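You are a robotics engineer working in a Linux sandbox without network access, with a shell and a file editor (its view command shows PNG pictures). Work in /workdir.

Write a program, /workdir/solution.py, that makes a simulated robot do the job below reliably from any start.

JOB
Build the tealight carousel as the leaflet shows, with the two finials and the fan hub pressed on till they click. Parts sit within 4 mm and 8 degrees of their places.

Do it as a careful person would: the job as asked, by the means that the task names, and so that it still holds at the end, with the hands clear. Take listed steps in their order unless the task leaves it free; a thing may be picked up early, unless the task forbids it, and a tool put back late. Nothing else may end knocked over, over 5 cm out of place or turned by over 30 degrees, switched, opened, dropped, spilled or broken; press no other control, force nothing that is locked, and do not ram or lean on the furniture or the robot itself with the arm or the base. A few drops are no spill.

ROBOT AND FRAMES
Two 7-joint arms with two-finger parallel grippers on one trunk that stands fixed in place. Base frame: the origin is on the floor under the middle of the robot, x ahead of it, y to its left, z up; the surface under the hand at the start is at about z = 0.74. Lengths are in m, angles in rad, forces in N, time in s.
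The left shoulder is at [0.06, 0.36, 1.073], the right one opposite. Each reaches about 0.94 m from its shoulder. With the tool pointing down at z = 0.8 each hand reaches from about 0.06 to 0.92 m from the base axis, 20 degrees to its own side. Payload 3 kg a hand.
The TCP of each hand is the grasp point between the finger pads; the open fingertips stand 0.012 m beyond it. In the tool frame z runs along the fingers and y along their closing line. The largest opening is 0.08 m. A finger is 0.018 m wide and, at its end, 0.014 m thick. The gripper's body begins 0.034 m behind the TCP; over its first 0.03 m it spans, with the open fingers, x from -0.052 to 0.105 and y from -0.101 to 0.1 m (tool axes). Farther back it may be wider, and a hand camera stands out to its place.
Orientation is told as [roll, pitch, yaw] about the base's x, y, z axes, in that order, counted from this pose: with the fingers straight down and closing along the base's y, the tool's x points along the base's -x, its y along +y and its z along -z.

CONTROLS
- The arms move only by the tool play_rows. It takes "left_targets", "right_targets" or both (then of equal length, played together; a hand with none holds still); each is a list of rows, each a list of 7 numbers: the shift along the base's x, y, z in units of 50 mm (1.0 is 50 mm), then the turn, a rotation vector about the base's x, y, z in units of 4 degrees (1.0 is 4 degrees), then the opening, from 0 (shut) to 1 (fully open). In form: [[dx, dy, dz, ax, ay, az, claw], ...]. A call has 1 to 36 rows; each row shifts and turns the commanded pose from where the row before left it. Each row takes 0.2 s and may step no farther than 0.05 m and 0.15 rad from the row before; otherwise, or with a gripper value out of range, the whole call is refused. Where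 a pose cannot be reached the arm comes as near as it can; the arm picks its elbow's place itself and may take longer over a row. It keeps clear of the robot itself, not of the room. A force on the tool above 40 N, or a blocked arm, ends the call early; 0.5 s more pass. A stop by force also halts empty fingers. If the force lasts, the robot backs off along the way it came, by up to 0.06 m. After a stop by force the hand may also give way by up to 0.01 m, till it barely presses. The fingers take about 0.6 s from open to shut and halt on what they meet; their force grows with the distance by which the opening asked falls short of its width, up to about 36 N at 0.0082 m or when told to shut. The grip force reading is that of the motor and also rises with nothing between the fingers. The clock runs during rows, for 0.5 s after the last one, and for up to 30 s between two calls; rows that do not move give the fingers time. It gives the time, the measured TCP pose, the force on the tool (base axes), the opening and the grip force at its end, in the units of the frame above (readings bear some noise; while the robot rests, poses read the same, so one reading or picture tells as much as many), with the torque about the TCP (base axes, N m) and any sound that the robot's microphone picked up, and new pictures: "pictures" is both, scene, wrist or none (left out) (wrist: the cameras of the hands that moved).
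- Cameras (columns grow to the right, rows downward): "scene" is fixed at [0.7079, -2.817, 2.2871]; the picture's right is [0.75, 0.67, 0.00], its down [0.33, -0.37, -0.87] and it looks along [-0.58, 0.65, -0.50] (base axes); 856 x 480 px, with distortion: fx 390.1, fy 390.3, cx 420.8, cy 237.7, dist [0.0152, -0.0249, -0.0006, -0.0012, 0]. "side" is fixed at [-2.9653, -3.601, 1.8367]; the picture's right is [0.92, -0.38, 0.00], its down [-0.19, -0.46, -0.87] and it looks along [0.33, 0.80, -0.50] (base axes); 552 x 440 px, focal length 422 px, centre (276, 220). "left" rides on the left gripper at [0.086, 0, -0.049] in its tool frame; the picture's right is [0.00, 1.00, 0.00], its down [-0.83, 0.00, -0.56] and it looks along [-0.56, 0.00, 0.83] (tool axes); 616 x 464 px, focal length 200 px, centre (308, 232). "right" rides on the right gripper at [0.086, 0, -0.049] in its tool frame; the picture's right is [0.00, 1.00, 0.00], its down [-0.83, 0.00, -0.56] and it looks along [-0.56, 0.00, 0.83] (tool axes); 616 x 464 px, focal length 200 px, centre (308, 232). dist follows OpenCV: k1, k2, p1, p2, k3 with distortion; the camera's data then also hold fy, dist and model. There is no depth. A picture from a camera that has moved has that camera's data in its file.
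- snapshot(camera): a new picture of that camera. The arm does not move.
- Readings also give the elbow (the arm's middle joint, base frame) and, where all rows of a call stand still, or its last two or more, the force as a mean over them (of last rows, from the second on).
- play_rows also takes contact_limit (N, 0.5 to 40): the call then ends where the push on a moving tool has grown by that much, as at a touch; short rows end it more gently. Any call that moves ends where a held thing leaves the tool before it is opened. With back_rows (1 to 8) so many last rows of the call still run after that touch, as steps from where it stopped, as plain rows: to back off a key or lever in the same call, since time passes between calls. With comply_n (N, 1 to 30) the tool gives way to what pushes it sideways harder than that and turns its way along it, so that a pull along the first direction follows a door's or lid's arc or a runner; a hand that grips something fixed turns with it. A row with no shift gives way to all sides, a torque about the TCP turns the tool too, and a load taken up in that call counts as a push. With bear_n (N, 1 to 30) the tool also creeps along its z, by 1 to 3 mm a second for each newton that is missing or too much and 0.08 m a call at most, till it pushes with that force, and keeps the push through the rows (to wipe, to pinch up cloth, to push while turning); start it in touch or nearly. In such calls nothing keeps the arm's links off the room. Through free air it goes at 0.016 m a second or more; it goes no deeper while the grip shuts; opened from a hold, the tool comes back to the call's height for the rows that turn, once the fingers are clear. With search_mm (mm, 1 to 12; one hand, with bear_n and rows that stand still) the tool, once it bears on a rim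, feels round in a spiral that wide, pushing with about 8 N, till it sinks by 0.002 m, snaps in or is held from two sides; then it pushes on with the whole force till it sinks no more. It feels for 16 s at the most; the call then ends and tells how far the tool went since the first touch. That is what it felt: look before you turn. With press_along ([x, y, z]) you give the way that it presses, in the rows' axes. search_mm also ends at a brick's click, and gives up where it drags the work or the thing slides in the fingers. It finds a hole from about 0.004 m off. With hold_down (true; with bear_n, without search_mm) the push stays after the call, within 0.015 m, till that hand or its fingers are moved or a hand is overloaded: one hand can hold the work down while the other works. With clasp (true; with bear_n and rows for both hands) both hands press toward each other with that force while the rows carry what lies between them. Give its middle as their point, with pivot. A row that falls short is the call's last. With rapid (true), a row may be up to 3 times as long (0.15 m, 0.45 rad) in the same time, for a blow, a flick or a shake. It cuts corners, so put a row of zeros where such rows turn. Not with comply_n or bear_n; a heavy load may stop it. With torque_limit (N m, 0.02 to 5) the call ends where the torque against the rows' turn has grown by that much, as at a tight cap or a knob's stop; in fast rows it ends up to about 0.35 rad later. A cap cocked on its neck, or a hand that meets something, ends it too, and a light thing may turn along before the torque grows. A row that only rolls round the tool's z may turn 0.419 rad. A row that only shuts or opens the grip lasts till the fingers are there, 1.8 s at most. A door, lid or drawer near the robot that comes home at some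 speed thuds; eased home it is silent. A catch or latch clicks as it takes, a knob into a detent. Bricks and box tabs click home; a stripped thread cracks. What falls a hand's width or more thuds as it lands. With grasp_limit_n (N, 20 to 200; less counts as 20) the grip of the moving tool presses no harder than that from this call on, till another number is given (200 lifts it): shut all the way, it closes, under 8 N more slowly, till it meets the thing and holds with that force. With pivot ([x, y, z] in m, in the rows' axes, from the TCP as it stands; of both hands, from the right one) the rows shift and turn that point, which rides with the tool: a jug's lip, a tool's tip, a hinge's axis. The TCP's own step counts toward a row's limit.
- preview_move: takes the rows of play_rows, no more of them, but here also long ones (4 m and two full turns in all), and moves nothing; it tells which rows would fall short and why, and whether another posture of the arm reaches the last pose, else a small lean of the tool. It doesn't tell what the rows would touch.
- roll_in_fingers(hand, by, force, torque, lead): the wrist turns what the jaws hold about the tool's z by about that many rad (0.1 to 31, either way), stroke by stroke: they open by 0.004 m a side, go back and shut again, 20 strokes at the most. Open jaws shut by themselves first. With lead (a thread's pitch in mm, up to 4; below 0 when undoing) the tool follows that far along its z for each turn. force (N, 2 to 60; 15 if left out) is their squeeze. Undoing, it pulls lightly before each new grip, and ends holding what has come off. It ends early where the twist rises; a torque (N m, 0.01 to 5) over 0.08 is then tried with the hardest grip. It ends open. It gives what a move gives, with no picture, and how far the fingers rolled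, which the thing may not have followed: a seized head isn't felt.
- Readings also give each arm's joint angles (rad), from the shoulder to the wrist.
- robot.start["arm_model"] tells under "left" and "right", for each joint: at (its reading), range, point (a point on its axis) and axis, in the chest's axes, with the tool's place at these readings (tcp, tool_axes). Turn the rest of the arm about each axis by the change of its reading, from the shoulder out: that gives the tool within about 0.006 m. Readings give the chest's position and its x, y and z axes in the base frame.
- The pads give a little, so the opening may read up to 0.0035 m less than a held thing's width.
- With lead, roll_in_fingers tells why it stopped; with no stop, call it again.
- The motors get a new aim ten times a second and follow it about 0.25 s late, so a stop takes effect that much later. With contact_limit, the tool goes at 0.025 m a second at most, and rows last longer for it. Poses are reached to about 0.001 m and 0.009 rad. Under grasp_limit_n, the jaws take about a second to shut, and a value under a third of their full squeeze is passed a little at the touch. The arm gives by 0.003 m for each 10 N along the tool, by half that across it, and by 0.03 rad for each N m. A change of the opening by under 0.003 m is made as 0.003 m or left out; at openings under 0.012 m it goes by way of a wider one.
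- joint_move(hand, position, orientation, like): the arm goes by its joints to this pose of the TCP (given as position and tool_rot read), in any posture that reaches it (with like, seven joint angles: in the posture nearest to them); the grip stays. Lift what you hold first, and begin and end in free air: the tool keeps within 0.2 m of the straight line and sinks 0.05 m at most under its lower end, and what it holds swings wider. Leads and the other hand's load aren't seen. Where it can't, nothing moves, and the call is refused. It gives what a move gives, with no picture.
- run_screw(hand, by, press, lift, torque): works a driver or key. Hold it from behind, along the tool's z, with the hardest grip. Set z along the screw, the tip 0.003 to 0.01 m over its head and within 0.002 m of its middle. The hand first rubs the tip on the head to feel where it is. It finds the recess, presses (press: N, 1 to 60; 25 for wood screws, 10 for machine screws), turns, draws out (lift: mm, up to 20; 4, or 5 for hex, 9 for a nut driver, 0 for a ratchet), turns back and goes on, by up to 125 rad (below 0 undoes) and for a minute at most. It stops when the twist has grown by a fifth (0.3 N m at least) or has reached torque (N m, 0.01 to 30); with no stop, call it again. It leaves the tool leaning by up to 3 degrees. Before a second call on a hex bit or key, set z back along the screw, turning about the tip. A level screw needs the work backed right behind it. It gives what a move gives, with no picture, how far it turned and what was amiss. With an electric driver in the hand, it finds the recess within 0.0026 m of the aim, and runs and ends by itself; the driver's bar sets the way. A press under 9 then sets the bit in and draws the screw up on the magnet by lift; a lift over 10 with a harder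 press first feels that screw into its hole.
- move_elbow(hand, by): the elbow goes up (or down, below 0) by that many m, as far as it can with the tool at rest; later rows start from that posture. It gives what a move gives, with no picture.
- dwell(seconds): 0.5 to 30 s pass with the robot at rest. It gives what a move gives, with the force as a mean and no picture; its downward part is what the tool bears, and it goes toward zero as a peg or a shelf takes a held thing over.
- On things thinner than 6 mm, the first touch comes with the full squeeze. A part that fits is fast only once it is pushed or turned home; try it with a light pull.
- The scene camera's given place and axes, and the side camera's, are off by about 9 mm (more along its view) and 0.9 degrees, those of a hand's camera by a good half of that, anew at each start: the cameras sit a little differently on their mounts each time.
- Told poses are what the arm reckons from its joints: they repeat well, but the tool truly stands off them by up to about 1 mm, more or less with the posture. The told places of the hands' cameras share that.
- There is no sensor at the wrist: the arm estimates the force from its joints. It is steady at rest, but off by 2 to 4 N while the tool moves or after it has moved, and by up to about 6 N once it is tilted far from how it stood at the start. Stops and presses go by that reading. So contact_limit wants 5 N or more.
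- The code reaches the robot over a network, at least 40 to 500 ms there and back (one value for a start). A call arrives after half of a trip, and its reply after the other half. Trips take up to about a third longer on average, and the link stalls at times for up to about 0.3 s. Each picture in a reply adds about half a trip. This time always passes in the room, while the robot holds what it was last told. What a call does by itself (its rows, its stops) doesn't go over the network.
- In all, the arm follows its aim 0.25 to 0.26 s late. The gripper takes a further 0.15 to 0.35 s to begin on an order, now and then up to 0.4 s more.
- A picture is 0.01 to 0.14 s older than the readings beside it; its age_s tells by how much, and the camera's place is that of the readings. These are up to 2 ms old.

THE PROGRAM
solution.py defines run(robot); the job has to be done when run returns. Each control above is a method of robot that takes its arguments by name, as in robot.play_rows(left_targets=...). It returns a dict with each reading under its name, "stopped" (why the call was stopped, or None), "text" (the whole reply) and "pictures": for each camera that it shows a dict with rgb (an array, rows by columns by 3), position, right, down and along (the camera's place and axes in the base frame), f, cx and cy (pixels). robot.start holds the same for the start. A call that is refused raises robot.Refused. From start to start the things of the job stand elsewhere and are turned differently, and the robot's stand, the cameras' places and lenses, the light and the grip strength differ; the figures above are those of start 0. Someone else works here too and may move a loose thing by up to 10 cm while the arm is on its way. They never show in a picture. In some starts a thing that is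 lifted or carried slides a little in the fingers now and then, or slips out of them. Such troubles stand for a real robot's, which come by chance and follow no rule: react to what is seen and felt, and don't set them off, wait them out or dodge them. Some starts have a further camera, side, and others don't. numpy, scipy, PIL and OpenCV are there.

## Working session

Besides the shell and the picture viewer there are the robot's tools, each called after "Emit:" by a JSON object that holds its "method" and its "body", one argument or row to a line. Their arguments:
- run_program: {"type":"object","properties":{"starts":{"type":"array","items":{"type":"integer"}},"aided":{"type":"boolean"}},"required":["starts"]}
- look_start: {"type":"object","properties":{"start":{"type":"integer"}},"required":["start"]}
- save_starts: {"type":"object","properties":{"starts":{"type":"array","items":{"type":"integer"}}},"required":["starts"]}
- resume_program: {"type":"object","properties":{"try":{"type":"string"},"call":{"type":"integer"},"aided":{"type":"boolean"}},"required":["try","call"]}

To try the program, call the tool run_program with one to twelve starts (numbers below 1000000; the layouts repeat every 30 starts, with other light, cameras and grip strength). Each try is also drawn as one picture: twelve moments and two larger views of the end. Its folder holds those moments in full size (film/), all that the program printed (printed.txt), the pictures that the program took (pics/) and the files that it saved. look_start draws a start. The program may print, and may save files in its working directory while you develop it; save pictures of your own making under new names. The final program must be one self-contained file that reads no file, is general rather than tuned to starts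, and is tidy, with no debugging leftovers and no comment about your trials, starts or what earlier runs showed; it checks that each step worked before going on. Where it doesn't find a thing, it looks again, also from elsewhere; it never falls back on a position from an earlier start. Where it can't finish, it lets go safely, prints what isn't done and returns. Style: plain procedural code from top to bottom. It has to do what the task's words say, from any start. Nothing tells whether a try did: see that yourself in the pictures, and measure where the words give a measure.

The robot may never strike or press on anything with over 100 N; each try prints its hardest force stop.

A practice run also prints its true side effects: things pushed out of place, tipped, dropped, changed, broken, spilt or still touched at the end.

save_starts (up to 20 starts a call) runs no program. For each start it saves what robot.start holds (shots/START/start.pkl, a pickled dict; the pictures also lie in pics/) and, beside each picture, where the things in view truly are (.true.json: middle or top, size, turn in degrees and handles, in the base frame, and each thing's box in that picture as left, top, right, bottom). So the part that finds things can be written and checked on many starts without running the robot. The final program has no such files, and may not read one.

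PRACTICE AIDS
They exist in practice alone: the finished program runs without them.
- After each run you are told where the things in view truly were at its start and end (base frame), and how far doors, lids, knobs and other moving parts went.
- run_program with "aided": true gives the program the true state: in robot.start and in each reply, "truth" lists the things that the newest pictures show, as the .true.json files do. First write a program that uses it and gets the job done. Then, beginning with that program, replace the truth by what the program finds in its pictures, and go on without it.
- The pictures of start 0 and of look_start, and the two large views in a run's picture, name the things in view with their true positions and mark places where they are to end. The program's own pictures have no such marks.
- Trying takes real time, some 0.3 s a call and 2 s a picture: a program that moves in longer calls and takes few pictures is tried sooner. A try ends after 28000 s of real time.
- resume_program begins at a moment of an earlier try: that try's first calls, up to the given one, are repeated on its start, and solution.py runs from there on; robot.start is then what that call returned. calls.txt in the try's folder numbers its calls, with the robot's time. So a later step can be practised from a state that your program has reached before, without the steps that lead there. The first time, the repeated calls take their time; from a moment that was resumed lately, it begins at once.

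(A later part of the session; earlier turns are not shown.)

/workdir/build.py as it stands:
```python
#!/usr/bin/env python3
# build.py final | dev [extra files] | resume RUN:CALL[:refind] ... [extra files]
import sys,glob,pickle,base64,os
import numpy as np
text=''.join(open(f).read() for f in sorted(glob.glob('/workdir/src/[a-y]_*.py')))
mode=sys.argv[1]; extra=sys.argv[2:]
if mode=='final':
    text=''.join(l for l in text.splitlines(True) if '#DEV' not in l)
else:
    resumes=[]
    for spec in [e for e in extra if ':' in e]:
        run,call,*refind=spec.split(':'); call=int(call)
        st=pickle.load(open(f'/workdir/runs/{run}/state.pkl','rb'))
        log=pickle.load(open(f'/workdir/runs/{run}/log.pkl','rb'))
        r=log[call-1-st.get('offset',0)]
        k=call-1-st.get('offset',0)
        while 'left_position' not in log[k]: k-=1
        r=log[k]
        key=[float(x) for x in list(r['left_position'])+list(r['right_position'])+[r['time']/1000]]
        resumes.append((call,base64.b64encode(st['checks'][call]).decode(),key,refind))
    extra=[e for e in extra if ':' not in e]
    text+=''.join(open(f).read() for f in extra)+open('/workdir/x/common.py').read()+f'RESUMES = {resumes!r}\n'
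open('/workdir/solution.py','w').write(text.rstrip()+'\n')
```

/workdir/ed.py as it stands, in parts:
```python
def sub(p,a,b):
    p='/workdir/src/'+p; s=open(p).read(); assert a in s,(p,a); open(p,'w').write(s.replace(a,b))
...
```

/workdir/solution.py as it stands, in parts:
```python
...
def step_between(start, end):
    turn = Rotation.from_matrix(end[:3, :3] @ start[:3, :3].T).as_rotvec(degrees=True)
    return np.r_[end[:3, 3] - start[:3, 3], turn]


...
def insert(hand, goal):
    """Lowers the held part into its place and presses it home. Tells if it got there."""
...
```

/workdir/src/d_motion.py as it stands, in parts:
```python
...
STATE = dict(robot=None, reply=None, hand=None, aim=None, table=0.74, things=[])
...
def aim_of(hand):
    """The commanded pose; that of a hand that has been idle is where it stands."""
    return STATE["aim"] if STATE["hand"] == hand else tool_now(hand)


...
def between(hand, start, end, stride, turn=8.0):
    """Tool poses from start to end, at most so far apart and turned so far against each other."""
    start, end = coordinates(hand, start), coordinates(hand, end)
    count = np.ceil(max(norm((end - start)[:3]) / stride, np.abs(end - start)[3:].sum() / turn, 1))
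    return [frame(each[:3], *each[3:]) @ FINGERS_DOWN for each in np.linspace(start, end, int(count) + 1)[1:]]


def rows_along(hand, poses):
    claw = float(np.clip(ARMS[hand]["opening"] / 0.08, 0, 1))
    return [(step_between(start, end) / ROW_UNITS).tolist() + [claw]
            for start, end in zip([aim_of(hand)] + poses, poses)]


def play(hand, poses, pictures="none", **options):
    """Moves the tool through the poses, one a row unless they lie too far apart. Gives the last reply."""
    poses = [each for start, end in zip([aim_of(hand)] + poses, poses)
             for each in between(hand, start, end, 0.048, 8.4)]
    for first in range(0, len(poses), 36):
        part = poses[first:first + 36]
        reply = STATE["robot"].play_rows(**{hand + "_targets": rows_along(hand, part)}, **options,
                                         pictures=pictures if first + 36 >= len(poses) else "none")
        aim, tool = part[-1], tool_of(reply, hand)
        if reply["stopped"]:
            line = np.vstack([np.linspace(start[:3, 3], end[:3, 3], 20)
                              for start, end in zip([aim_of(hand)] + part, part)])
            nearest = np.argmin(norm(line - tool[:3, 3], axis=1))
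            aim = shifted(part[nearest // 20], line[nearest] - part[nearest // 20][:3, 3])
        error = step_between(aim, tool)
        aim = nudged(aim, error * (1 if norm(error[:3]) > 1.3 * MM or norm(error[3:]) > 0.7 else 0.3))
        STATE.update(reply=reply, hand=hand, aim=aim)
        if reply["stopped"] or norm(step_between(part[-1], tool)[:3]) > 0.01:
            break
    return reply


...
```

```bash
cd /workdir; cat x/common.py; ls runs | tail -15; cat nf.py nv.py
```

```text
import pickle, base64, copy, time, traceback
LOG, SHOTS, CHECKS, VIEWS = [], [], {}, []
NOTES = open("notes.txt", "w")
OFFSET = [0]
FAULT = globals().get("FAULT")
T0 = time.time()
def note(*a):
    print(*[np.round(x, 4).tolist() if isinstance(x, np.ndarray) else x for x in a], file=NOTES, flush=True)
def say(*a):
    if a[0] != "enough": return note("SAY", *a)
    note("SAY", *a); print(*a)
class Spy:
    def __init__(self, robot):
        self.robot = robot; self.start = robot.start; self.Refused = robot.Refused
    def __getattr__(self, name):
        def call(**k):
            try:
                r = (name == "play_rows" and FAULT and FAULT(self.robot, k)) or getattr(self.robot, name)(**k)
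            except self.Refused as e:
                note("  refused", name, e); raise
            if name in ("play_rows", "joint_move", "move_elbow"):
                h = "left" if "left_targets" in k or k.get("hand") == "left" else "right"
                extra = {a: b for a, b in r.items() if not a.startswith(("left_", "right_", "chest")) and "allow a turn" not in a and "head pan" not in a and "stops so far" not in a and a not in ("time", "stopped", "text", "pictures", "truth", "head pan tilt")}
                note("  #%d" % (len(LOG) + 1 + OFFSET[0]), name[0], h[0], len(k.get(h + "_targets", [])), {a: b for a, b in k.items() if "targets" not in a and a != "pictures"} or "",
                     "t=%.1f" % r["time"], r[h + "_position"], np.degrees(r[h + "_tool_rot"]).round(1), "F", np.array(r[h + "_ft_force"]).round(1), "w", r[h + "_width"], r[h + "_grip_force"], r["stopped"] or "", extra or "", r[h + "_elbow"] if name == "move_elbow" else "", "PIC%d" % len(VIEWS) if r.get("pictures") else "")
            elif "fall short" in r.get("text", ""):
                note("  preview", r["text"][:300].replace("\n", " "))
            LOG.append({**r, "pictures": {c: {a: b for a, b in p.items() if a != "rgb"} for c, p in r.get("pictures", {}).items()}})
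            return r
        return call
plain_view = make_view
def make_view(*a):
    view = plain_view(*a)
    view["index"] = len(VIEWS)
    VIEWS.append(len(LOG) - 1)
    return view
def record(tag, thing, views, pose, good):
    things = copy.deepcopy((STATE["things"], ARMS))
    SHOTS.append(dict(tag=tag, call=len(LOG) + OFFSET[0], thing=[k for k, t in enumerate(STATE["things"]) if t is thing], kind=thing["kind"], views=[v["index"] for v in views], pose=pose, good=good, state=things))
class Enough(Exception):
    pass
def checkpoint(tag):
    n = len(LOG) + OFFSET[0]
    if tag not in globals().get("ONLY", STEPS):
        raise Enough()
    note("CHECKPOINT", n, tag, "real %.0f" % (time.time() - T0))
    CHECKS[n] = pickle.dumps((ARMS, {k: v for k, v in STATE.items() if k not in ("robot", "views", "reply")}))
plain_stock = take_stock
def take_stock():
    r = STATE["robot"].start
    if not RESUMES or r["time"] < 1:
        return plain_stock()
    key = np.r_[r["left_position"], r["right_position"], r["time"] / 1000]
    call, blob, _, refind = min(RESUMES, key=lambda each: norm(key - each[2]))
    arms, state = pickle.loads(base64.b64decode(blob))
    OFFSET[0] = call
    ARMS.update(arms); STATE.update(state)
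    for kind in refind:
        thing = [t for t in known(kind) if not t["host"]][-1]
        STATE["things"] = others(thing)
        search(middle_of(thing), [kind])
    return True
plain_run = run
def run(robot):
    try:
        plain_run(Spy(robot))
    except Enough:
        say("enough")
    except Exception:
        note(traceback.format_exc()); print(traceback.format_exc()[-600:])
    finally:
        pickle.dump(LOG, open("log.pkl", "wb"))
        pickle.dump(dict(offset=OFFSET[0], shots=SHOTS, checks=CHECKS, things=STATE["things"], arms=ARMS), open("state.pkl", "wb"))
038_start141
038_start142
038_start143
039_start144
039_start145
039_start146
039_start147
039_start148
039_start149
039_start150
039_start151
039_start152
039_start153
039_start154
039_start166
#!/usr/bin/env python3
# nf.py RUN kind [n]: condensed notes from the forced drop of that kind on
import sys,re
run,kind=sys.argv[1:3]; n=int(sys.argv[3]) if len(sys.argv)>3 else 30
L=open(f'/workdir/runs/{run}/notes.txt').read().splitlines()
i=next((k for k,l in enumerate(L) if l.startswith('SAY dropped '+kind)),0)
out=[]
for l in L[i:]:
    if l.startswith('CHECKPOINT') and kind not in l: break
    if re.match(r'   (shown|spin)|  #|searched|CHECKPOINT',l) or l.endswith(' inf'): continue
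    if l.startswith('  cand') and float(l.split('good ')[1].split()[0])<0.5: continue
    out.append(re.sub(r'(\d\.\d\d\d)\d+',r'\1',l).replace(', ',' ')[:150])
print('==',run,kind,len(out)); print('\n'.join(out[:n]))
#!/usr/bin/env python3
# nv.py RUN from to : notes between calls, compact
import sys,re
run,a,b=sys.argv[1],int(sys.argv[2]),int(sys.argv[3]); n=0
for l in open(f'/workdir/runs/{run}/notes.txt'):
    m=re.match(r'  #(\d+)',l)
    if m: n=int(m.group(1))
    if a<=n<=b and not re.match(r'(left|right|chest|the )',l):
        l=re.sub(r'stopped in row (\d+) \(\w+ hand\): the force on the tool changed.*',r'STOP\1',l.rstrip())
        print(l.replace(', ',' ').replace("'",'')[:200])
```

```bash
cd /workdir; R=$(ls -d runs/039*153*); echo $R; tail -30 $R/notes.txt | cut -c1-220; tail -5 $R/calls.txt | cut -c1-300; cat $R/printed.txt | tail
```

```text
runs/039_start153
  #705 p l 7 {'contact_limit': 7} t=1318.3 [0.6144, 0.0789, 0.8856] [-6.0, 27.0, -59.0] F [0.0, -0.3, 2.1] w 0.0274 0.0    
  #706 p l 2  t=1319.8 [0.6144, 0.079, 0.8856] [-6.0, 27.0, -59.0] F [0.0, -0.2, 2.0] w 0.0145 28.7    
  #707 p l 5  t=1321.6 [0.614, 0.0791, 0.9017] [-6.0, 27.0, -59.0] F [0.7, -1.3, -0.2] w 0.0145 29.0    
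  #709 p l 23  t=1327.4 [0.6462, 0.1333, 0.9318] [-0.1, -75.4, -88.4] F [1.2, -0.8, 1.0] w 0.0145 29.1    
  #710 p l 2  t=1328.5 [0.6462, 0.1332, 0.9317] [-0.1, -75.4, -88.4] F [1.3, -0.8, 1.0] w 0.0145 29.1    PIC154
  #712 p l 6  t=1331.1 [0.6079, 0.1088, 0.9134] [-0.4, -74.9, -88.6] F [1.3, -1.4, 1.8] w 0.0145 29.0    
  #713 p l 2  t=1332.2 [0.6077, 0.1086, 0.9132] [-0.5, -74.8, -88.5] F [1.2, -1.4, 1.5] w 0.0145 29.1    PIC155
inspect finial 0.81 [0.2, -0.0, -0.5, 0.0, 3.5, -0.1]
pin 0.33 [-0.7562, -1.7595, 0.0]
   shown 144 0.44
locate beam 2 0.73 [0.6, 0.6, -0.4, 0.0, 0.0, -0.0] [0.6099, 0.0199, 0.8546] tilt 0.0
   shown 149 0.72
  #715 p l 6  t=1334.6 [0.6076, 0.1083, 0.8891] [0.4, -78.7, -89.4] F [0.9, -1.6, 2.0] w 0.0145 29.1    
  #716 p l 2  t=1335.8 [0.6076, 0.1084, 0.8894] [0.3, -78.7, -89.4] F [0.8, -1.7, 2.0] w 0.0145 29.2    PIC156
inspect finial 0.63 [-1.3, 1.1, -4.1, -0.1, 24.0, -0.1]
pin 0.23 [-0.8668, -2.0699, 0.0]
   shown 240 0.3
locate beam 3 0.57 [0.6, 0.6, -0.4, 0.0, 0.0, -0.0] [0.6099, 0.0199, 0.8546] tilt 0.0
   shown 246 0.57
  #717 p l 36  t=1339.8 [0.6064, 0.1086, 0.8885] [28.0, -78.5, -61.1] F [0.4, -1.1, -0.1] w 0.0145 29.1  {'left hand out of reach, approached as far as the arm can': 'row 8 (row 8: joint 5 at its end (1 is at the shoulde
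  refused play_rows row 1 steps farther than a row can; nothing moved
  #719 p l 36  t=1348.7 [0.6111, 0.0828, 1.0182] [-5.6, -0.5, -56.3] F [0.1, 0.0, 0.8] w 0.0145 29.0    
  #720 p l 6  t=1350.7 [0.6114, 0.0824, 0.9154] [-5.6, -0.6, -56.3] F [-0.5, 0.9, 0.9] w 0.0145 29.1    
  #721 p l 2  t=1351.8 [0.6113, 0.0824, 0.915] [-5.6, -0.5, -56.3] F [-0.4, 0.9, 0.3] w 0.0145 28.7    PIC157
inspect finial 0.8 [-0.2, -1.3, 0.2, 0.1, -1.4, 0.1]
  #722 p l 9 {'contact_limit': 6} t=1354.5 [0.6112, 0.0825, 0.8887] [-5.6, -0.5, -56.3] F [0.5, -0.2, 2.7] w 0.0145 29.3 stopped in row 9 (left hand): the force on the tool changed by as much as was asked; the commanded 
  #723 p l 2  t=1355.9 [0.6112, 0.0825, 0.8888] [-5.6, -0.5, -56.3] F [0.4, -0.2, 2.1] w 0.0267 0.1  {'heard': 'thud'}  
  #724 p l 6  t=1357.8 [0.6107, 0.083, 0.9241] [-5.6, -0.5, -56.3] F [0.8, -0.6, -0.3] w 0.0267 0.1    
  #726 p l 26  t=1364.0 [0.3292, 0.5496, 1.0491] [0.1, 0.1, 0.0] F [1.8, -0.6, 0.1] w 0.0267 0.1    
  #727 m l 0 {'hand': 'left', 'by': 0.2} t=1365.3 [0.3295, 0.5493, 1.049] [0.0, 0.1, -0.1] F [1.4, -0.3, -0.4] w 0.0267 0.1  {'left hand out of reach, approached as far as the arm can': 'row 1'} [-0.093, 0.3529, 1.361] 
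726 1355.9 s play_rows
727 1357.8 s play_rows
728 1358.1 s preview_move
729 1364.0 s play_rows
730 1365.3 s move_elbow
The robot refused a move: row 1 steps farther than a row can; nothing moved
Not done: finial, hub, vane
```

```bash
cd /workdir; cat > /tmp/e.py <<'EOF'
import sys; sys.path.insert(0,'/workdir')
from ed import *
sub('d_motion.py','''    poses = [each for start, end in zip([aim_of(hand)] + poses, poses)
             for each in between(hand, start, end, 0.048, 8.4)]
    for first in range(0, len(poses), 36):
        part = poses[first:first + 36]
        reply = STATE["robot"].play_rows(**{hand + "_targets": rows_along(hand, part)}, **options,
                                         pictures=pictures if first + 36 >= len(poses) else "none")
''','''    while True:
        poses = [each for start, end in zip([aim_of(hand)] + poses, poses)
                 for each in between(hand, start, end, 0.048, 8.4)]
        part, poses = poses[:36], poses[36:]
        reply = STATE["robot"].play_rows(**{hand + "_targets": rows_along(hand, part)}, **options,
                                         pictures="none" if poses else pictures)
''')
sub('d_motion.py','''        if reply["stopped"] or norm(step_between(part[-1], tool)[:3]) > 0.01:
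            break
    return reply
''','''        if not poses or reply["stopped"] or norm(step_between(part[-1], tool)[:3]) > 0.01:
            return reply
''')
EOF
python3 /tmp/e.py; sed -n 36,62p src/d_motion.py; cp -r src v/src_040; ./build.py final; python3 -c "import solution"; awk 'length>120' solution.py | wc -l; wc -l solution.py
```

```text
            for start, end in zip([aim_of(hand)] + poses, poses)]


def play(hand, poses, pictures="none", **options):
    """Moves the tool through the poses, one a row unless they lie too far apart. Gives the last reply."""
    while True:
        poses = [each for start, end in zip([aim_of(hand)] + poses, poses)
                 for each in between(hand, start, end, 0.048, 8.4)]
        part, poses = poses[:36], poses[36:]
        reply = STATE["robot"].play_rows(**{hand + "_targets": rows_along(hand, part)}, **options,
                                         pictures="none" if poses else pictures)
        aim, tool = part[-1], tool_of(reply, hand)
        if reply["stopped"]:
            line = np.vstack([np.linspace(start[:3, 3], end[:3, 3], 20)
                              for start, end in zip([aim_of(hand)] + part, part)])
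            nearest = np.argmin(norm(line - tool[:3, 3], axis=1))
            aim = shifted(part[nearest // 20], line[nearest] - part[nearest // 20][:3, 3])
        error = step_between(aim, tool)
        aim = nudged(aim, error * (1 if norm(error[:3]) > 1.3 * MM or norm(error[3:]) > 0.7 else 0.3))
        STATE.update(reply=reply, hand=hand, aim=aim)
        if not poses or reply["stopped"] or norm(step_between(part[-1], tool)[:3]) > 0.01:
            return reply


def move(hand, *goals, stride=0.04, still=0, **options):
    """Moves the tool in straight lines through the goals."""
    poses = [aim_of(hand)]
0
1596 solution.py
```

Emit:
{"method": "run_program", "body": {
  "starts": [170,171,172,173,174,175,176,177,178,179,180,181]
}}

```text
start 170: the program ran to its end; ended at 1012 s after 643 calls; force stops 0; side effects: none; picture: runs/040_start170/film.png
truly, at the start (base frame, m): carousel base middle [0.524, -0.021, 0.75], turned -95.0 degrees; carousel turntable middle [0.62, -0.365, 0.817], turned -90.0 degrees; green wooden tree middle [0.503, -0.3, 0.778], turned -90.0 degrees; green wooden tree middle [0.503, -0.353, 0.778], turned -90.0 degrees; green wooden tree middle [0.424, -0.46, 0.768], turned -85.0 degrees; turned pillar middle [0.65, -0.207, 0.808], turned -90.0 degrees; turned pillar middle [0.65, -0.263, 0.808], turned -90.0 degrees; cross beam middle [0.529, 0.216, 0.772], turned -8.0 degrees; fan vane middle [0.423, 0.328, 0.775], turned 82.0 degrees; fan vane middle [0.471, 0.322, 0.775], turned 82.0 degrees; fan vane middle [0.518, 0.315, 0.775], turned 82.0 degrees; fan vane middle [0.566, 0.308, 0.775], turned 82.0 degrees; fan vane middle [0.613, 0.301, 0.775], turned 82.0 degrees; fan vane middle [0.661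, 0.295, 0.775], turned 82.0 degrees; cream tealight middle [0.39, 0.135, 0.758], turned 102.0 degrees; cream tealight middle [0.486, 0.161, 0.766], turned -98.0 degrees
truly, at the end (base frame, m): carousel base middle [0.526, -0.024, 0.75], turned -98.0 degrees; carousel turntable middle [0.526, -0.023, 0.819], turned -99.0 degrees; green wooden tree middle [0.537, -0.053, 0.794], turned 171.0 degrees; green wooden tree middle [0.495, -0.019, 0.794], turned 53.0 degrees; green wooden tree middle [0.545, 0.001, 0.794], turned -80.0 degrees; turned pillar middle [0.515, -0.103, 0.81], turned -85.0 degrees; turned pillar middle [0.537, 0.056, 0.81], turned -39.0 degrees; cross beam middle [0.526, -0.024, 0.861], turned -98.0 degrees; fan vane middle [0.474, 0.02, 0.908], turned 140.0 degrees; fan vane middle [0.537, 0.043, 0.909], turned 80.0 degrees; fan vane middle [0.514, -0.089, 0.909], turned -99.0 degrees; fan vane middle [0.588, 0.001, 0.909], turned 20.0 degrees; fan vane middle [0.463, -0.046, 0.909], turned -159.0 degrees; fan vane middle [0.577, -0.065, 0.909], turned -39.0 degrees; cream tealight middle [0.576, -0.079, 0.761], turned 101.0 degrees; cream tealight middle [0.464, -0.063, 0.761], turned -120.0 degrees
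The carousel is built.

start 171: the program ran to its end; ended at 1002 s after 644 calls; force stops 0; side effects: none; picture: runs/040_start171/film.png
truly, at the start (base frame, m): carousel base middle [0.478, 0.101, 0.75], turned -92.0 degrees; carousel turntable middle [0.57, -0.215, 0.817], turned -90.0 degrees; green wooden tree middle [0.453, -0.15, 0.778], turned -90.0 degrees; green wooden tree middle [0.453, -0.203, 0.778], turned -90.0 degrees; green wooden tree middle [0.381, -0.304, 0.768], turned 63.0 degrees; turned pillar middle [0.6, -0.057, 0.808], turned -90.0 degrees; turned pillar middle [0.6, -0.113, 0.808], turned -90.0 degrees; cross beam middle [0.488, 0.333, 0.772], turned 0.0 degrees; fan vane middle [0.368, 0.429, 0.775], turned 90.0 degrees; fan vane middle [0.416, 0.429, 0.775], turned 90.0 degrees; fan vane middle [0.464, 0.429, 0.775], turned 90.0 degrees; fan vane middle [0.512, 0.429, 0.775], turned 90.0 degrees; fan vane middle [0.56, 0.429, 0.775], turned 90.0 degrees; fan vane middle [0.608, 0.429, 0.775], turned 90.0 degrees; cream tealight middle [0.378, 0.247, 0.766], turned -104.0 degrees; cream tealight middle [0.453, 0.272, 0.766], turned -90.0 degrees
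truly, at the end (base frame, m): carousel base middle [0.479, 0.101, 0.75], turned -92.0 degrees; carousel turntable middle [0.479, 0.101, 0.819], turned -94.0 degrees; green wooden tree middle [0.496, 0.127, 0.794], turned 72.0 degrees; green wooden tree middle [0.448, 0.103, 0.794], turned 108.0 degrees; turned pillar middle [0.482, 0.181, 0.81], turned -46.0 degrees; turned pillar middle [0.476, 0.021, 0.81], turned -76.0 degrees; cross beam middle [0.479, 0.101, 0.861], turned -92.0 degrees; fan vane middle [0.535, 0.064, 0.908], turned -33.0 degrees; fan vane middle [0.482, 0.167, 0.909], turned 87.0 degrees; fan vane middle [0.42, 0.07, 0.909], turned -153.0 degrees; fan vane middle [0.538, 0.131, 0.909], turned 27.0 degrees; fan vane middle [0.423, 0.137, 0.909], turned 147.0 degrees; fan vane middle [0.476, 0.034, 0.908], turned -93.0 degrees; cream tealight middle [0.538, 0.147, 0.761], turned -98.0 degrees; cream tealight middle [0.421, 0.055, 0.761], turned -122.0 degrees; cream tealight middle [0.424, 0.15, 0.761], turned -108.0 degrees
The carousel is built.

start 172: the program ran to its end; ended at 1132 s after 680 calls; force stops 0; side effects: none; picture: runs/040_start172/film.png
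truly, at the start (base frame, m): carousel base middle [0.595, 0.171, 0.75], turned -88.0 degrees; carousel turntable middle [0.67, -0.165, 0.817], turned -90.0 degrees; green wooden tree middle [0.579, -0.28, 0.768], turned -139.0 degrees; green wooden tree middle [0.553, -0.153, 0.778], turned -90.0 degrees; green wooden tree middle [0.531, -0.276, 0.768], turned -162.0 degrees; turned pillar middle [0.7, -0.007, 0.808], turned -90.0 degrees; turned pillar middle [0.7, -0.063, 0.808], turned -90.0 degrees; cross beam middle [0.585, 0.408, 0.772], turned -7.0 degrees; fan vane middle [0.478, 0.519, 0.775], turned 83.0 degrees; fan vane middle [0.525, 0.512, 0.775], turned 83.0 degrees; fan vane middle [0.573, 0.506, 0.775], turned 83.0 degrees; fan vane middle [0.621, 0.5, 0.775], turned 83.0 degrees; fan vane middle [0.668, 0.494, 0.775], turned 83.0 degrees; fan vane middle [0.716, 0.488, 0.775], turned 83.0 degrees; cream tealight middle [0.473, 0.361, 0.766], turned -97.0 degrees; cream tealight middle [0.542, 0.352, 0.766], turned -97.0 degrees
truly, at the end (base frame, m): carousel base middle [0.595, 0.171, 0.75], turned -88.0 degrees; carousel turntable middle [0.595, 0.171, 0.819], turned -90.0 degrees; green wooden tree middle [0.611, 0.144, 0.794], turned 130.0 degrees; green wooden tree middle [0.611, 0.198, 0.794], turned 105.0 degrees; green wooden tree middle [0.565, 0.171, 0.794], turned -131.0 degrees; turned pillar middle [0.593, 0.251, 0.81], turned -72.0 degrees; turned pillar middle [0.598, 0.091, 0.81], turned -73.0 degrees; cross beam middle [0.596, 0.171, 0.861], turned -88.0 degrees; fan vane middle [0.653, 0.138, 0.909], turned -30.0 degrees; fan vane middle [0.653, 0.204, 0.909], turned 30.0 degrees; fan vane middle [0.537, 0.204, 0.909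], turned 150.0 degrees; fan vane middle [0.595, 0.237, 0.909], turned 90.0 degrees; fan vane middle [0.538, 0.137, 0.909], turned -150.0 degrees; fan vane middle [0.596, 0.104, 0.908], turned -90.0 degrees; cream tealight middle [0.537, 0.217, 0.761], turned -108.0 degrees; cream tealight middle [0.65, 0.22, 0.761], turned -110.0 degrees
The carousel is built.

start 173: the program ran to its end; ended at 1139 s after 676 calls; force stops 0; side effects: none; picture: runs/040_start173/film.png
truly, at the start (base frame, m): carousel base middle [0.617, 0.114, 0.75], turned -93.0 degrees; carousel turntable middle [0.679, -0.204, 0.817], turned -88.0 degrees; green wooden tree middle [0.559, -0.143, 0.778], turned -88.0 degrees; green wooden tree middle [0.561, -0.196, 0.778], turned -88.0 degrees; green wooden tree middle [0.585, -0.322, 0.768], turned -95.0 degrees; turned pillar middle [0.703, -0.045, 0.808], turned -88.0 degrees; turned pillar middle [0.705, -0.101, 0.808], turned -88.0 degrees; cross beam middle [0.592, 0.355, 0.772], turned -1.0 degrees; fan vane middle [0.474, 0.453, 0.775], turned 89.0 degrees; fan vane middle [0.522, 0.452, 0.775], turned 89.0 degrees; fan vane middle [0.57, 0.451, 0.775], turned 89.0 degrees; fan vane middle [0.618, 0.45, 0.775], turned 89.0 degrees; fan vane middle [0.666, 0.449, 0.775], turned 89.0 degrees; fan vane middle [0.714, 0.448, 0.775], turned 89.0 degrees; cream tealight middle [0.443, 0.34, 0.766], turned -37.0 degrees; cream tealight middle [0.549, 0.247, 0.759], turned -2.0 degrees
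truly, at the end (base frame, m): carousel base middle [0.618, 0.113, 0.75], turned -94.0 degrees; carousel turntable middle [0.618, 0.113, 0.819], turned -96.0 degrees; green wooden tree middle [0.637, 0.138, 0.794], turned 120.0 degrees; green wooden tree middle [0.631, 0.085, 0.794], turned -21.0 degrees; green wooden tree middle [0.588, 0.116, 0.794], turned 6.0 degrees; turned pillar middle [0.613, 0.033, 0.81], turned -76.0 degrees; turned pillar middle [0.623, 0.193, 0.81], turned -76.0 degrees; cross beam middle [0.618, 0.113, 0.861], turned -94.0 degrees; fan vane middle [0.617, 0.046, 0.909], turned -92.0 degrees; fan vane middle [0.676, 0.078, 0.908], turned -32.0 degrees; fan vane middle [0.562, 0.148, 0.909], turned 148.0 degrees; fan vane middle [0.621, 0.18, 0.909], turned 88.0 degrees; fan vane middle [0.678, 0.145, 0.909], turned 28.0 degrees; fan vane middle [0.56, 0.081, 0.909], turned -152.0 degrees; cream tealight middle [0.559, 0.068, 0.761], turned -69.0 degrees; cream tealight middle [0.672, 0.061, 0.761], turned -44.0 degrees
The carousel is built.

start 174: the program ran to its end; ended at 1185 s after 679 calls; force stops 0; side effects: none; picture: runs/040_start174/film.png
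truly, at the start (base frame, m): carousel base middle [0.515, 0.173, 0.75], turned -85.0 degrees; carousel turntable middle [0.637, -0.157, 0.817], turned -85.0 degrees; green wooden tree middle [0.514, -0.103, 0.778], turned -85.0 degrees; green wooden tree middle [0.519, -0.156, 0.778], turned -85.0 degrees; green wooden tree middle [0.524, -0.209, 0.778], turned -85.0 degrees; turned pillar middle [0.652, 0.003, 0.808], turned -85.0 degrees; turned pillar middle [0.657, -0.053, 0.808], turned -85.0 degrees; cross beam middle [0.54, 0.397, 0.772], turned -3.0 degrees; fan vane middle [0.425, 0.499, 0.775], turned 87.0 degrees; fan vane middle [0.473, 0.497, 0.775], turned 87.0 degrees; fan vane middle [0.521, 0.494, 0.775], turned 87.0 degrees; fan vane middle [0.569, 0.492, 0.775], turned 87.0 degrees; fan vane middle [0.617, 0.489, 0.775], turned 87.0 degrees; fan vane middle [0.665, 0.486, 0.775], turned 87.0 degrees; cream tealight middle [0.366, 0.335, 0.759], turned 85.0 degrees; cream tealight middle [0.501, 0.338, 0.766], turned -93.0 degrees
truly, at the end (base frame, m): carousel base middle [0.516, 0.173, 0.75], turned -85.0 degrees; carousel turntable middle [0.516, 0.173, 0.819], turned -87.0 degrees; green wooden tree middle [0.53, 0.201, 0.794], turned 81.0 degrees; green wooden tree middle [0.485, 0.171, 0.794], turned 25.0 degrees; green wooden tree middle [0.533, 0.147, 0.794], turned -9.0 degrees; turned pillar middle [0.508, 0.253, 0.81], turned -62.0 degrees; turned pillar middle [0.523, 0.093, 0.81], turned -63.0 degrees; cross beam middle [0.516, 0.173, 0.861], turned -85.0 degrees; fan vane middle [0.577, 0.144, 0.908], turned -25.0 degrees; fan vane middle [0.571, 0.211, 0.909], turned 35.0 degrees; fan vane middle [0.51, 0.239, 0.909],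 turned 95.0 degrees; fan vane middle [0.455, 0.201, 0.909], turned 155.0 degrees; fan vane middle [0.522, 0.106, 0.908], turned -85.0 degrees; fan vane middle [0.461, 0.134, 0.909], turned -145.0 degrees; cream tealight middle [0.463, 0.121, 0.761], turned -1.0 degrees; cream tealight middle [0.578, 0.13, 0.761], turned -118.0 degrees
The carousel is built.

start 175: the program ran to its end; ended at 1061 s after 669 calls; force stops 0; side effects: none; picture: runs/040_start175/film.png
truly, at the start (base frame, m): carousel base middle [0.504, 0.103, 0.75], turned -83.0 degrees; carousel turntable middle [0.57, -0.215, 0.817], turned -90.0 degrees; green wooden tree middle [0.453, -0.15, 0.778], turned -90.0 degrees; green wooden tree middle [0.4, -0.318, 0.768], turned 95.0 degrees; green wooden tree middle [0.493, -0.328, 0.768], turned 62.0 degrees; turned pillar middle [0.6, -0.057, 0.808], turned -90.0 degrees; turned pillar middle [0.6, -0.113, 0.808], turned -90.0 degrees; cross beam middle [0.498, 0.349, 0.772], turned 6.0 degrees; fan vane middle [0.37, 0.433, 0.775], turned 96.0 degrees; fan vane middle [0.418, 0.437, 0.775], turned 96.0 degrees; fan vane middle [0.465, 0.442, 0.775], turned 96.0 degrees; fan vane middle [0.513, 0.447, 0.775], turned 96.0 degrees; fan vane middle [0.561, 0.451, 0.775], turned 96.0 degrees; fan vane middle [0.609, 0.456, 0.775], turned 96.0 degrees; cream tealight middle [0.342, 0.301, 0.758], turned -78.0 degrees; cream tealight middle [0.425, 0.274, 0.766], turned 12.0 degrees
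truly, at the end (base frame, m): carousel base middle [0.506, 0.1, 0.75], turned -84.0 degrees; carousel turntable middle [0.506, 0.101, 0.819], turned -84.0 degrees; green wooden tree middle [0.518, 0.129, 0.794], turned -68.0 degrees; green wooden tree middle [0.475, 0.098, 0.794], turned -153.0 degrees; green wooden tree middle [0.524, 0.076, 0.794], turned -10.0 degrees; turned pillar middle [0.498, 0.18, 0.81], turned -84.0 degrees; turned pillar middle [0.514, 0.021, 0.81], turned -85.0 degrees; cross beam middle [0.506, 0.1, 0.861], turned -84.0 degrees; fan vane middle [0.567, 0.075, 0.909], turned -23.0 degrees; fan vane middle [0.514, 0.035, 0.909], turned -83.0 degrees; fan vane middle [0.497, 0.167, 0.908], turned 97.0 degrees; fan vane middle [0.559, 0.141, 0.909], turned 37.0 degrees; fan vane middle [0.444, 0.127, 0.908], turned 157.0 degrees; fan vane middle [0.452, 0.061, 0.909], turned -143.0 degrees; cream tealight middle [0.568, 0.058, 0.761], turned -126.0 degrees; cream tealight middle [0.444, 0.142, 0.761], turned 4.0 degrees
The carousel is built.

start 176: the program ran to its end; ended at 1324 s after 676 calls; force stops 0; side effects: none; picture: runs/040_start176/film.png
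truly, at the start (base frame, m): carousel base middle [0.538, 0.12, 0.75], turned -94.0 degrees; carousel turntable middle [0.62, -0.215, 0.817], turned -90.0 degrees; green wooden tree middle [0.503, -0.15, 0.778], turned -90.0 degrees; green wooden tree middle [0.465, -0.328, 0.768], turned -10.0 degrees; green wooden tree middle [0.62, -0.321, 0.768], turned -153.0 degrees; turned pillar middle [0.65, -0.057, 0.808], turned -90.0 degrees; turned pillar middle [0.65, -0.113, 0.808], turned -90.0 degrees; cross beam middle [0.541, 0.343, 0.772], turned -2.0 degrees; fan vane middle [0.424, 0.442, 0.775], turned 88.0 degrees; fan vane middle [0.472, 0.441, 0.775], turned 88.0 degrees; fan vane middle [0.52, 0.44, 0.775], turned 88.0 degrees; fan vane middle [0.568, 0.438, 0.775], turned 88.0 degrees; fan vane middle [0.616, 0.437, 0.775], turned 88.0 degrees; fan vane middle [0.664, 0.435, 0.775], turned 88.0 degrees; cream tealight middle [0.369, 0.287, 0.759], turned -95.0 degrees; cream tealight middle [0.504, 0.283, 0.766], turned -92.0 degrees
truly, at the end (base frame, m): carousel base middle [0.539, 0.12, 0.75], turned -94.0 degrees; carousel turntable middle [0.539, 0.12, 0.819], turned -97.0 degrees; green wooden tree middle [0.557, 0.145, 0.794], turned 101.0 degrees; green wooden tree middle [0.508, 0.124, 0.794], turned 90.0 degrees; green wooden tree middle [0.551, 0.092, 0.794], turned 126.0 degrees; turned pillar middle [0.544, 0.2, 0.81], turned -78.0 degrees; turned pillar middle [0.533, 0.04, 0.81], turned -80.0 degrees; cross beam middle [0.539, 0.12, 0.861], turned -94.0 degrees; fan vane middle [0.594, 0.082, 0.908], turned -34.0 degrees; fan vane middle [0.479, 0.09, 0.909], turned -154.0 degrees; fan vane middle [0.534, 0.053, 0.908], turned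 -94.0 degrees; fan vane middle [0.543, 0.186, 0.909], turned 86.0 degrees; fan vane middle [0.483, 0.156, 0.909], turned 146.0 degrees; fan vane middle [0.599, 0.149, 0.909], turned 26.0 degrees; cream tealight middle [0.485, 0.171, 0.761], turned -124.0 degrees; cream tealight middle [0.599, 0.164, 0.761], turned -96.0 degrees
The carousel is built.

start 177: the program ran to its end; ended at 1250 s after 730 calls; force stops 0; side effects: none; picture: runs/040_start177/film.png
truly, at the start (base frame, m): carousel base middle [0.618, 0.11, 0.75], turned -90.0 degrees; carousel turntable middle [0.669, -0.204, 0.817], turned -86.0 degrees; green wooden tree middle [0.547, -0.148, 0.778], turned -86.0 degrees; green wooden tree middle [0.576, -0.323, 0.768], turned 84.0 degrees; green wooden tree middle [0.504, -0.326, 0.768], turned -114.0 degrees; turned pillar middle [0.687, -0.044, 0.808], turned -86.0 degrees; turned pillar middle [0.691, -0.1, 0.808], turned -86.0 degrees; cross beam middle [0.588, 0.333, 0.772], turned 0.0 degrees; fan vane middle [0.468, 0.429, 0.775], turned 90.0 degrees; fan vane middle [0.516, 0.429, 0.775], turned 90.0 degrees; fan vane middle [0.564, 0.429, 0.775], turned 90.0 degrees; fan vane middle [0.612, 0.429, 0.775], turned 90.0 degrees; fan vane middle [0.66, 0.429, 0.775], turned 90.0 degrees; fan vane middle [0.708, 0.429, 0.775], turned 90.0 degrees; cream tealight middle [0.44, 0.227, 0.759], turned 178.0 degrees; cream tealight middle [0.549, 0.224, 0.759], turned 180.0 degrees
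truly, at the end (base frame, m): carousel base middle [0.619, 0.109, 0.75], turned -90.0 degrees; carousel turntable middle [0.619, 0.109, 0.819], turned -94.0 degrees; green wooden tree middle [0.636, 0.135, 0.794], turned 123.0 degrees; green wooden tree middle [0.588, 0.112, 0.794], turned -173.0 degrees; green wooden tree middle [0.632, 0.082, 0.794], turned 165.0 degrees; turned pillar middle [0.619, 0.029, 0.81], turned -86.0 degrees; turned pillar middle [0.619, 0.189, 0.81], turned -70.0 degrees; cross beam middle [0.619, 0.109, 0.861], turned -90.0 degrees; fan vane middle [0.618, 0.042, 0.909], turned -91.0 degrees; fan vane middle [0.676, 0.074, 0.909], turned -31.0 degrees; fan vane middle [0.677, 0.141, 0.909], turned 29.0 degrees; fan vane middle [0.62, 0.176, 0.909], turned 89.0 degrees; fan vane middle [0.562, 0.144, 0.909], turned 149.0 degrees; fan vane middle [0.56, 0.077, 0.909], turned -151.0 degrees; cream tealight middle [0.676, 0.061, 0.761], turned 141.0 degrees; cream tealight middle [0.563, 0.156, 0.761], turned 135.0 degrees
The carousel is built.

start 178: the program ran to its end; ended at 1142 s after 707 calls; force stops 0; side effects: none; picture: runs/040_start178/film.png
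truly, at the start (base frame, m): carousel base middle [0.542, 0.15, 0.75], turned -95.0 degrees; carousel turntable middle [0.57, -0.165, 0.817], turned -90.0 degrees; green wooden tree middle [0.516, -0.274, 0.768], turned 97.0 degrees; green wooden tree middle [0.419, -0.269, 0.768], turned 139.0 degrees; green wooden tree middle [0.556, -0.279, 0.768], turned 86.0 degrees; turned pillar middle [0.6, -0.007, 0.808], turned -90.0 degrees; turned pillar middle [0.6, -0.063, 0.808], turned -90.0 degrees; cross beam middle [0.492, 0.4, 0.772], turned 5.0 degrees; fan vane middle [0.364, 0.485, 0.775], turned 95.0 degrees; fan vane middle [0.412, 0.489, 0.775], turned 95.0 degrees; fan vane middle [0.46, 0.493, 0.775], turned 95.0 degrees; fan vane middle [0.508, 0.497, 0.775], turned 95.0 degrees; fan vane middle [0.556, 0.501, 0.775], turned 95.0 degrees; fan vane middle [0.603, 0.505, 0.775], turned 95.0 degrees; cream tealight middle [0.389, 0.294, 0.759], turned 178.0 degrees; cream tealight middle [0.462, 0.336, 0.766], turned -85.0 degrees
truly, at the end (base frame, m): carousel base middle [0.543, 0.15, 0.75], turned -95.0 degrees; carousel turntable middle [0.543, 0.15, 0.819], turned -96.0 degrees; green wooden tree middle [0.512, 0.153, 0.794], turned 128.0 degrees; green wooden tree middle [0.561, 0.175, 0.794], turned 163.0 degrees; green wooden tree middle [0.555, 0.122, 0.794], turned -11.0 degrees; turned pillar middle [0.536, 0.07, 0.81], turned -79.0 degrees; turned pillar middle [0.549, 0.23, 0.81], turned -79.0 degrees; cross beam middle [0.543, 0.15, 0.861], turned -95.0 degrees; fan vane middle [0.539, 0.083, 0.909], turned -94.0 degrees; fan vane middle [0.599, 0.113, 0.908], turned -34.0 degrees; fan vane middle [0.488, 0.187, 0.909], turned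 146.0 degrees; fan vane middle [0.483, 0.121, 0.909], turned -154.0 degrees; fan vane middle [0.548, 0.217, 0.909], turned 86.0 degrees; fan vane middle [0.603, 0.179, 0.909], turned 26.0 degrees; cream tealight middle [0.596, 0.097, 0.761], turned -172.0 degrees; cream tealight middle [0.49, 0.201, 0.761], turned -104.0 degrees
The carousel is built.

start 179: the program ran to its end; ended at 1120 s after 682 calls; force stops 0; side effects: none; picture: runs/040_start179/film.png
truly, at the start (base frame, m): carousel base middle [0.474, 0.044, 0.75], turned -88.0 degrees; carousel turntable middle [0.57, -0.265, 0.817], turned -90.0 degrees; green wooden tree middle [0.453, -0.2, 0.778], turned -90.0 degrees; green wooden tree middle [0.531, -0.379, 0.768], turned 125.0 degrees; turned pillar middle [0.6, -0.107, 0.808], turned -90.0 degrees; turned pillar middle [0.6, -0.163, 0.808], turned -90.0 degrees; cross beam middle [0.491, 0.281, 0.772], turned 3.0 degrees; fan vane middle [0.367, 0.371, 0.775], turned 93.0 degrees; fan vane middle [0.415, 0.373, 0.775], turned 93.0 degrees; fan vane middle [0.462, 0.375, 0.775], turned 93.0 degrees; fan vane middle [0.51, 0.378, 0.775], turned 93.0 degrees; fan vane middle [0.558, 0.38, 0.775], turned 93.0 degrees; fan vane middle [0.606, 0.382, 0.775], turned 93.0 degrees; cream tealight middle [0.354, 0.257, 0.766], turned -23.0 degrees; cream tealight middle [0.429, 0.198, 0.766], turned -141.0 degrees; cream tealight middle [0.563, 0.207, 0.766], turned -179.0 degrees
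truly, at the end (base frame, m): carousel base middle [0.475, 0.046, 0.75], turned -92.0 degrees; carousel turntable middle [0.475, 0.046, 0.819], turned -97.0 degrees; green wooden tree middle [0.487, 0.018, 0.794], turned -5.0 degrees; green wooden tree middle [0.445, 0.05, 0.794], turned 82.0 degrees; green wooden tree middle [0.494, 0.071, 0.794], turned 162.0 degrees; turned pillar middle [0.478, 0.126, 0.81], turned -35.0 degrees; turned pillar middle [0.473, -0.034, 0.81], turned -63.0 degrees; cross beam middle [0.476, 0.046, 0.861], turned -92.0 degrees; fan vane middle [0.53, 0.007, 0.909], turned -36.0 degrees; fan vane middle [0.536, 0.073, 0.909], turned 24.0 degrees; fan vane middle [0.482, 0.112, 0.909], turned 84.0 degrees; fan vane middle [0.421, 0.085, 0.909], turned 144.0 degrees; fan vane middle [0.414, 0.018, 0.909], turned -156.0 degrees; fan vane middle [0.469, -0.021, 0.909], turned -96.0 degrees; cream tealight middle [0.42, 0.095, 0.761], turned -39.0 degrees; cream tealight middle [0.534, 0.091, 0.761], turned -139.0 degrees
The carousel is built.

start 180: the program ran to its end; ended at 1334 s after 728 calls; force stops 0; side effects: none; picture: runs/040_start180/film.png
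truly, at the start (base frame, m): carousel base middle [0.631, -0.041, 0.75], turned -84.0 degrees; carousel turntable middle [0.72, -0.365, 0.817], turned -90.0 degrees; green wooden tree middle [0.598, -0.479, 0.768], turned 2.0 degrees; green wooden tree middle [0.603, -0.353, 0.778], turned -90.0 degrees; green wooden tree middle [0.603, -0.406, 0.778], turned -90.0 degrees; turned pillar middle [0.75, -0.207, 0.808], turned -90.0 degrees; turned pillar middle [0.75, -0.263, 0.808], turned -90.0 degrees; cross beam middle [0.645, 0.204, 0.772], turned 1.0 degrees; fan vane middle [0.523, 0.297, 0.775], turned 91.0 degrees; fan vane middle [0.571, 0.298, 0.775], turned 91.0 degrees; fan vane middle [0.619, 0.299, 0.775], turned 91.0 degrees; fan vane middle [0.667, 0.3, 0.775], turned 91.0 degrees; fan vane middle [0.715, 0.301, 0.775], turned 91.0 degrees; fan vane middle [0.763, 0.302, 0.775], turned 91.0 degrees; cream tealight middle [0.521, 0.137, 0.766], turned -14.0 degrees; cream tealight middle [0.583, 0.136, 0.766], turned 160.0 degrees
truly, at the end (base frame, m): carousel base middle [0.632, -0.041, 0.75], turned -84.0 degrees; carousel turntable middle [0.632, -0.041, 0.819], turned -83.0 degrees; green wooden tree middle [0.601, -0.045, 0.794], turned 114.0 degrees; green wooden tree middle [0.651, -0.066, 0.794], turned -160.0 degrees; green wooden tree middle [0.644, -0.013, 0.794], turned 7.0 degrees; turned pillar middle [0.64, -0.121, 0.81], turned -86.0 degrees; turned pillar middle [0.624, 0.039, 0.81], turned -70.0 degrees; cross beam middle [0.632, -0.041, 0.861], turned -84.0 degrees; fan vane middle [0.578, -0.081, 0.909], turned -144.0 degrees; fan vane middle [0.571, -0.014, 0.909], turned 156.0 degrees; fan vane middle [0.626, 0.025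, 0.909], turned 96.0 degrees; fan vane middle [0.686, -0.002, 0.909], turned 36.0 degrees; fan vane middle [0.693, -0.069, 0.909], turned -24.0 degrees; fan vane middle [0.639, -0.108, 0.909], turned -84.0 degrees; cream tealight middle [0.684, 0.012, 0.761], turned -12.0 degrees; cream tealight middle [0.57, -0.001, 0.761], turned 152.0 degrees
The carousel is built.

start 181: the program ran to its end; ended at 1257 s after 707 calls; force stops 0; side effects: none; picture: runs/040_start181/film.png
truly, at the start (base frame, m): carousel base middle [0.694, 0.152, 0.75], turned -89.0 degrees; carousel turntable middle [0.72, -0.165, 0.817], turned -90.0 degrees; green wooden tree middle [0.603, -0.1, 0.778], turned -90.0 degrees; green wooden tree middle [0.603, -0.153, 0.778], turned -90.0 degrees; green wooden tree middle [0.553, -0.267, 0.768], turned -49.0 degrees; turned pillar middle [0.75, -0.007, 0.808], turned -90.0 degrees; turned pillar middle [0.75, -0.063, 0.808], turned -90.0 degrees; cross beam middle [0.638, 0.383, 0.772], turned 0.0 degrees; fan vane middle [0.518, 0.479, 0.775], turned 90.0 degrees; fan vane middle [0.566, 0.479, 0.775], turned 90.0 degrees; fan vane middle [0.614, 0.479, 0.775], turned 90.0 degrees; fan vane middle [0.662, 0.479, 0.775], turned 90.0 degrees; fan vane middle [0.71, 0.479, 0.775], turned 90.0 degrees; fan vane middle [0.758, 0.479, 0.775], turned 90.0 degrees; cream tealight middle [0.495, 0.353, 0.766], turned -175.0 degrees; cream tealight middle [0.607, 0.275, 0.759], turned 0.0 degrees
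truly, at the end (base frame, m): carousel base middle [0.697, 0.153, 0.75], turned -91.0 degrees; carousel turntable middle [0.697, 0.152, 0.819], turned -91.0 degrees; green wooden tree middle [0.712, 0.125, 0.794], turned -17.0 degrees; green wooden tree middle [0.666, 0.152, 0.794], turned -85.0 degrees; green wooden tree middle [0.713, 0.179, 0.794], turned -154.0 degrees; turned pillar middle [0.696, 0.073, 0.81], turned -92.0 degrees; turned pillar middle [0.698, 0.232, 0.81], turned -84.0 degrees; cross beam middle [0.697, 0.153, 0.861], turned -91.0 degrees; fan vane middle [0.755, 0.118, 0.908], turned -30.0 degrees; fan vane middle [0.755, 0.185, 0.909], turned 30.0 degrees; fan vane middle [0.697, 0.219, 0.909], turned 90.0 degrees; fan vane middle [0.639, 0.185, 0.909], turned 150.0 degrees; fan vane middle [0.64, 0.118, 0.909], turned -150.0 degrees; fan vane middle [0.698, 0.085, 0.908], turned -90.0 degrees; cream tealight middle [0.64, 0.105, 0.761], turned 155.0 degrees; cream tealight middle [0.754, 0.104, 0.761], turned 94.0 degrees
The carousel is built.
```

View /workdir/runs/040_start176/film.png

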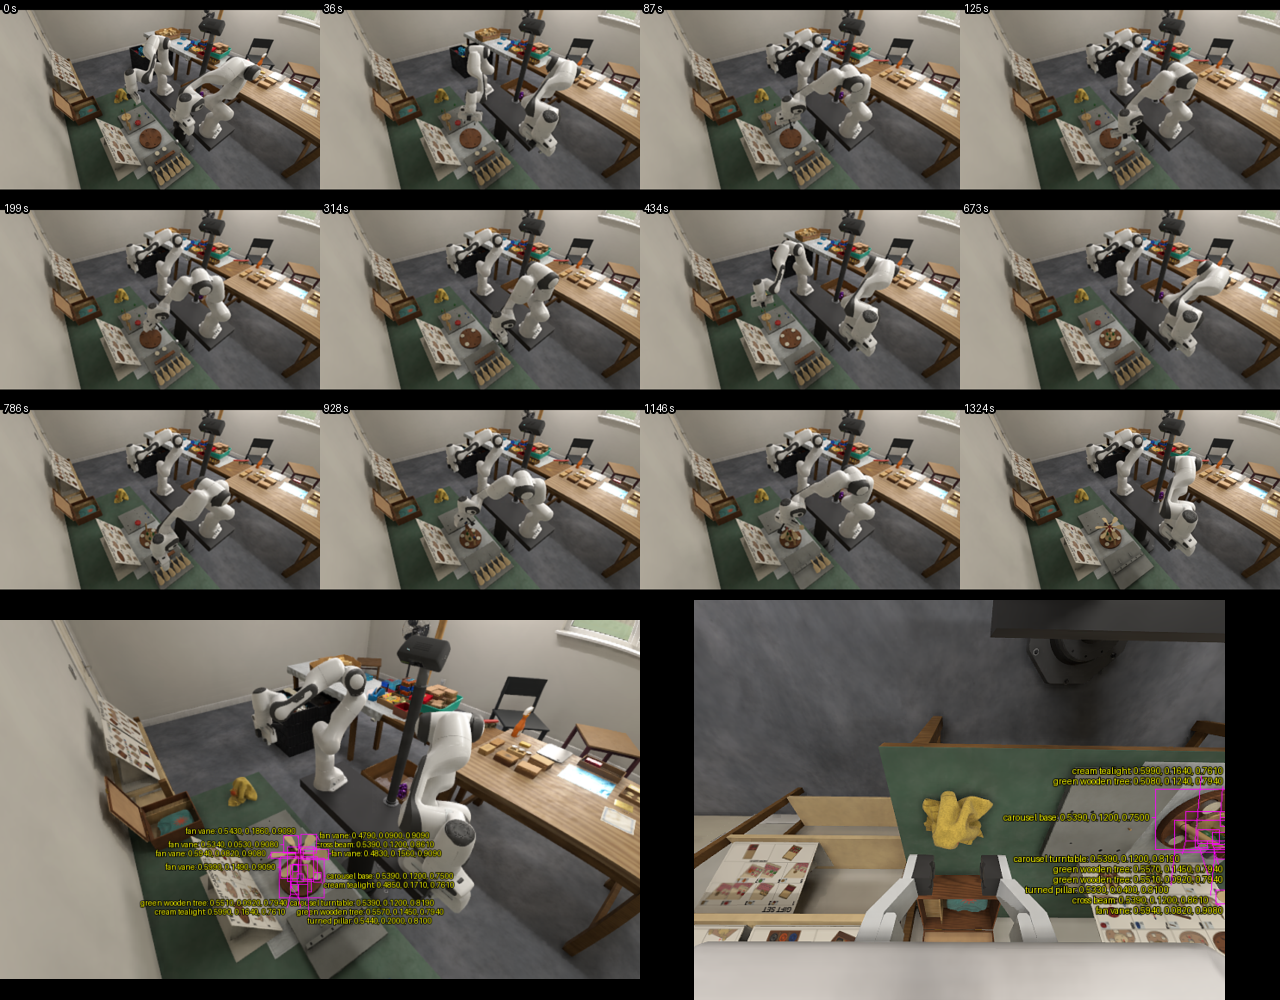

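```bash
cd /workdir; ls runs/040_start176 runs/040_start176/film
cp solution.py v/solution_040.py; grep -c "" runs/040_start176/calls.txt; head -5 runs/040_start176/calls.txt; ls runs/040_start176/pics | tail -5
```

```text
runs/040_start176:
calls.txt
film
film.png
pics
printed.txt
solution.py

runs/040_start176/film:
00_0s.png
01_36s.png
02_87s.png
03_125s.png
04_199s.png
05_314s.png
06_434s.png
07_673s.png
08_786s.png
09_928s.png
10_1146s.png
11_1324s.png
676
1 1.2 s play_rows
2 2.7 s play_rows
3 3.6 s preview_move
4 6.8 s play_rows
5 7.2 s preview_move
726_left.png
729_left.json
729_left.png
734_left.json
734_left.png
```

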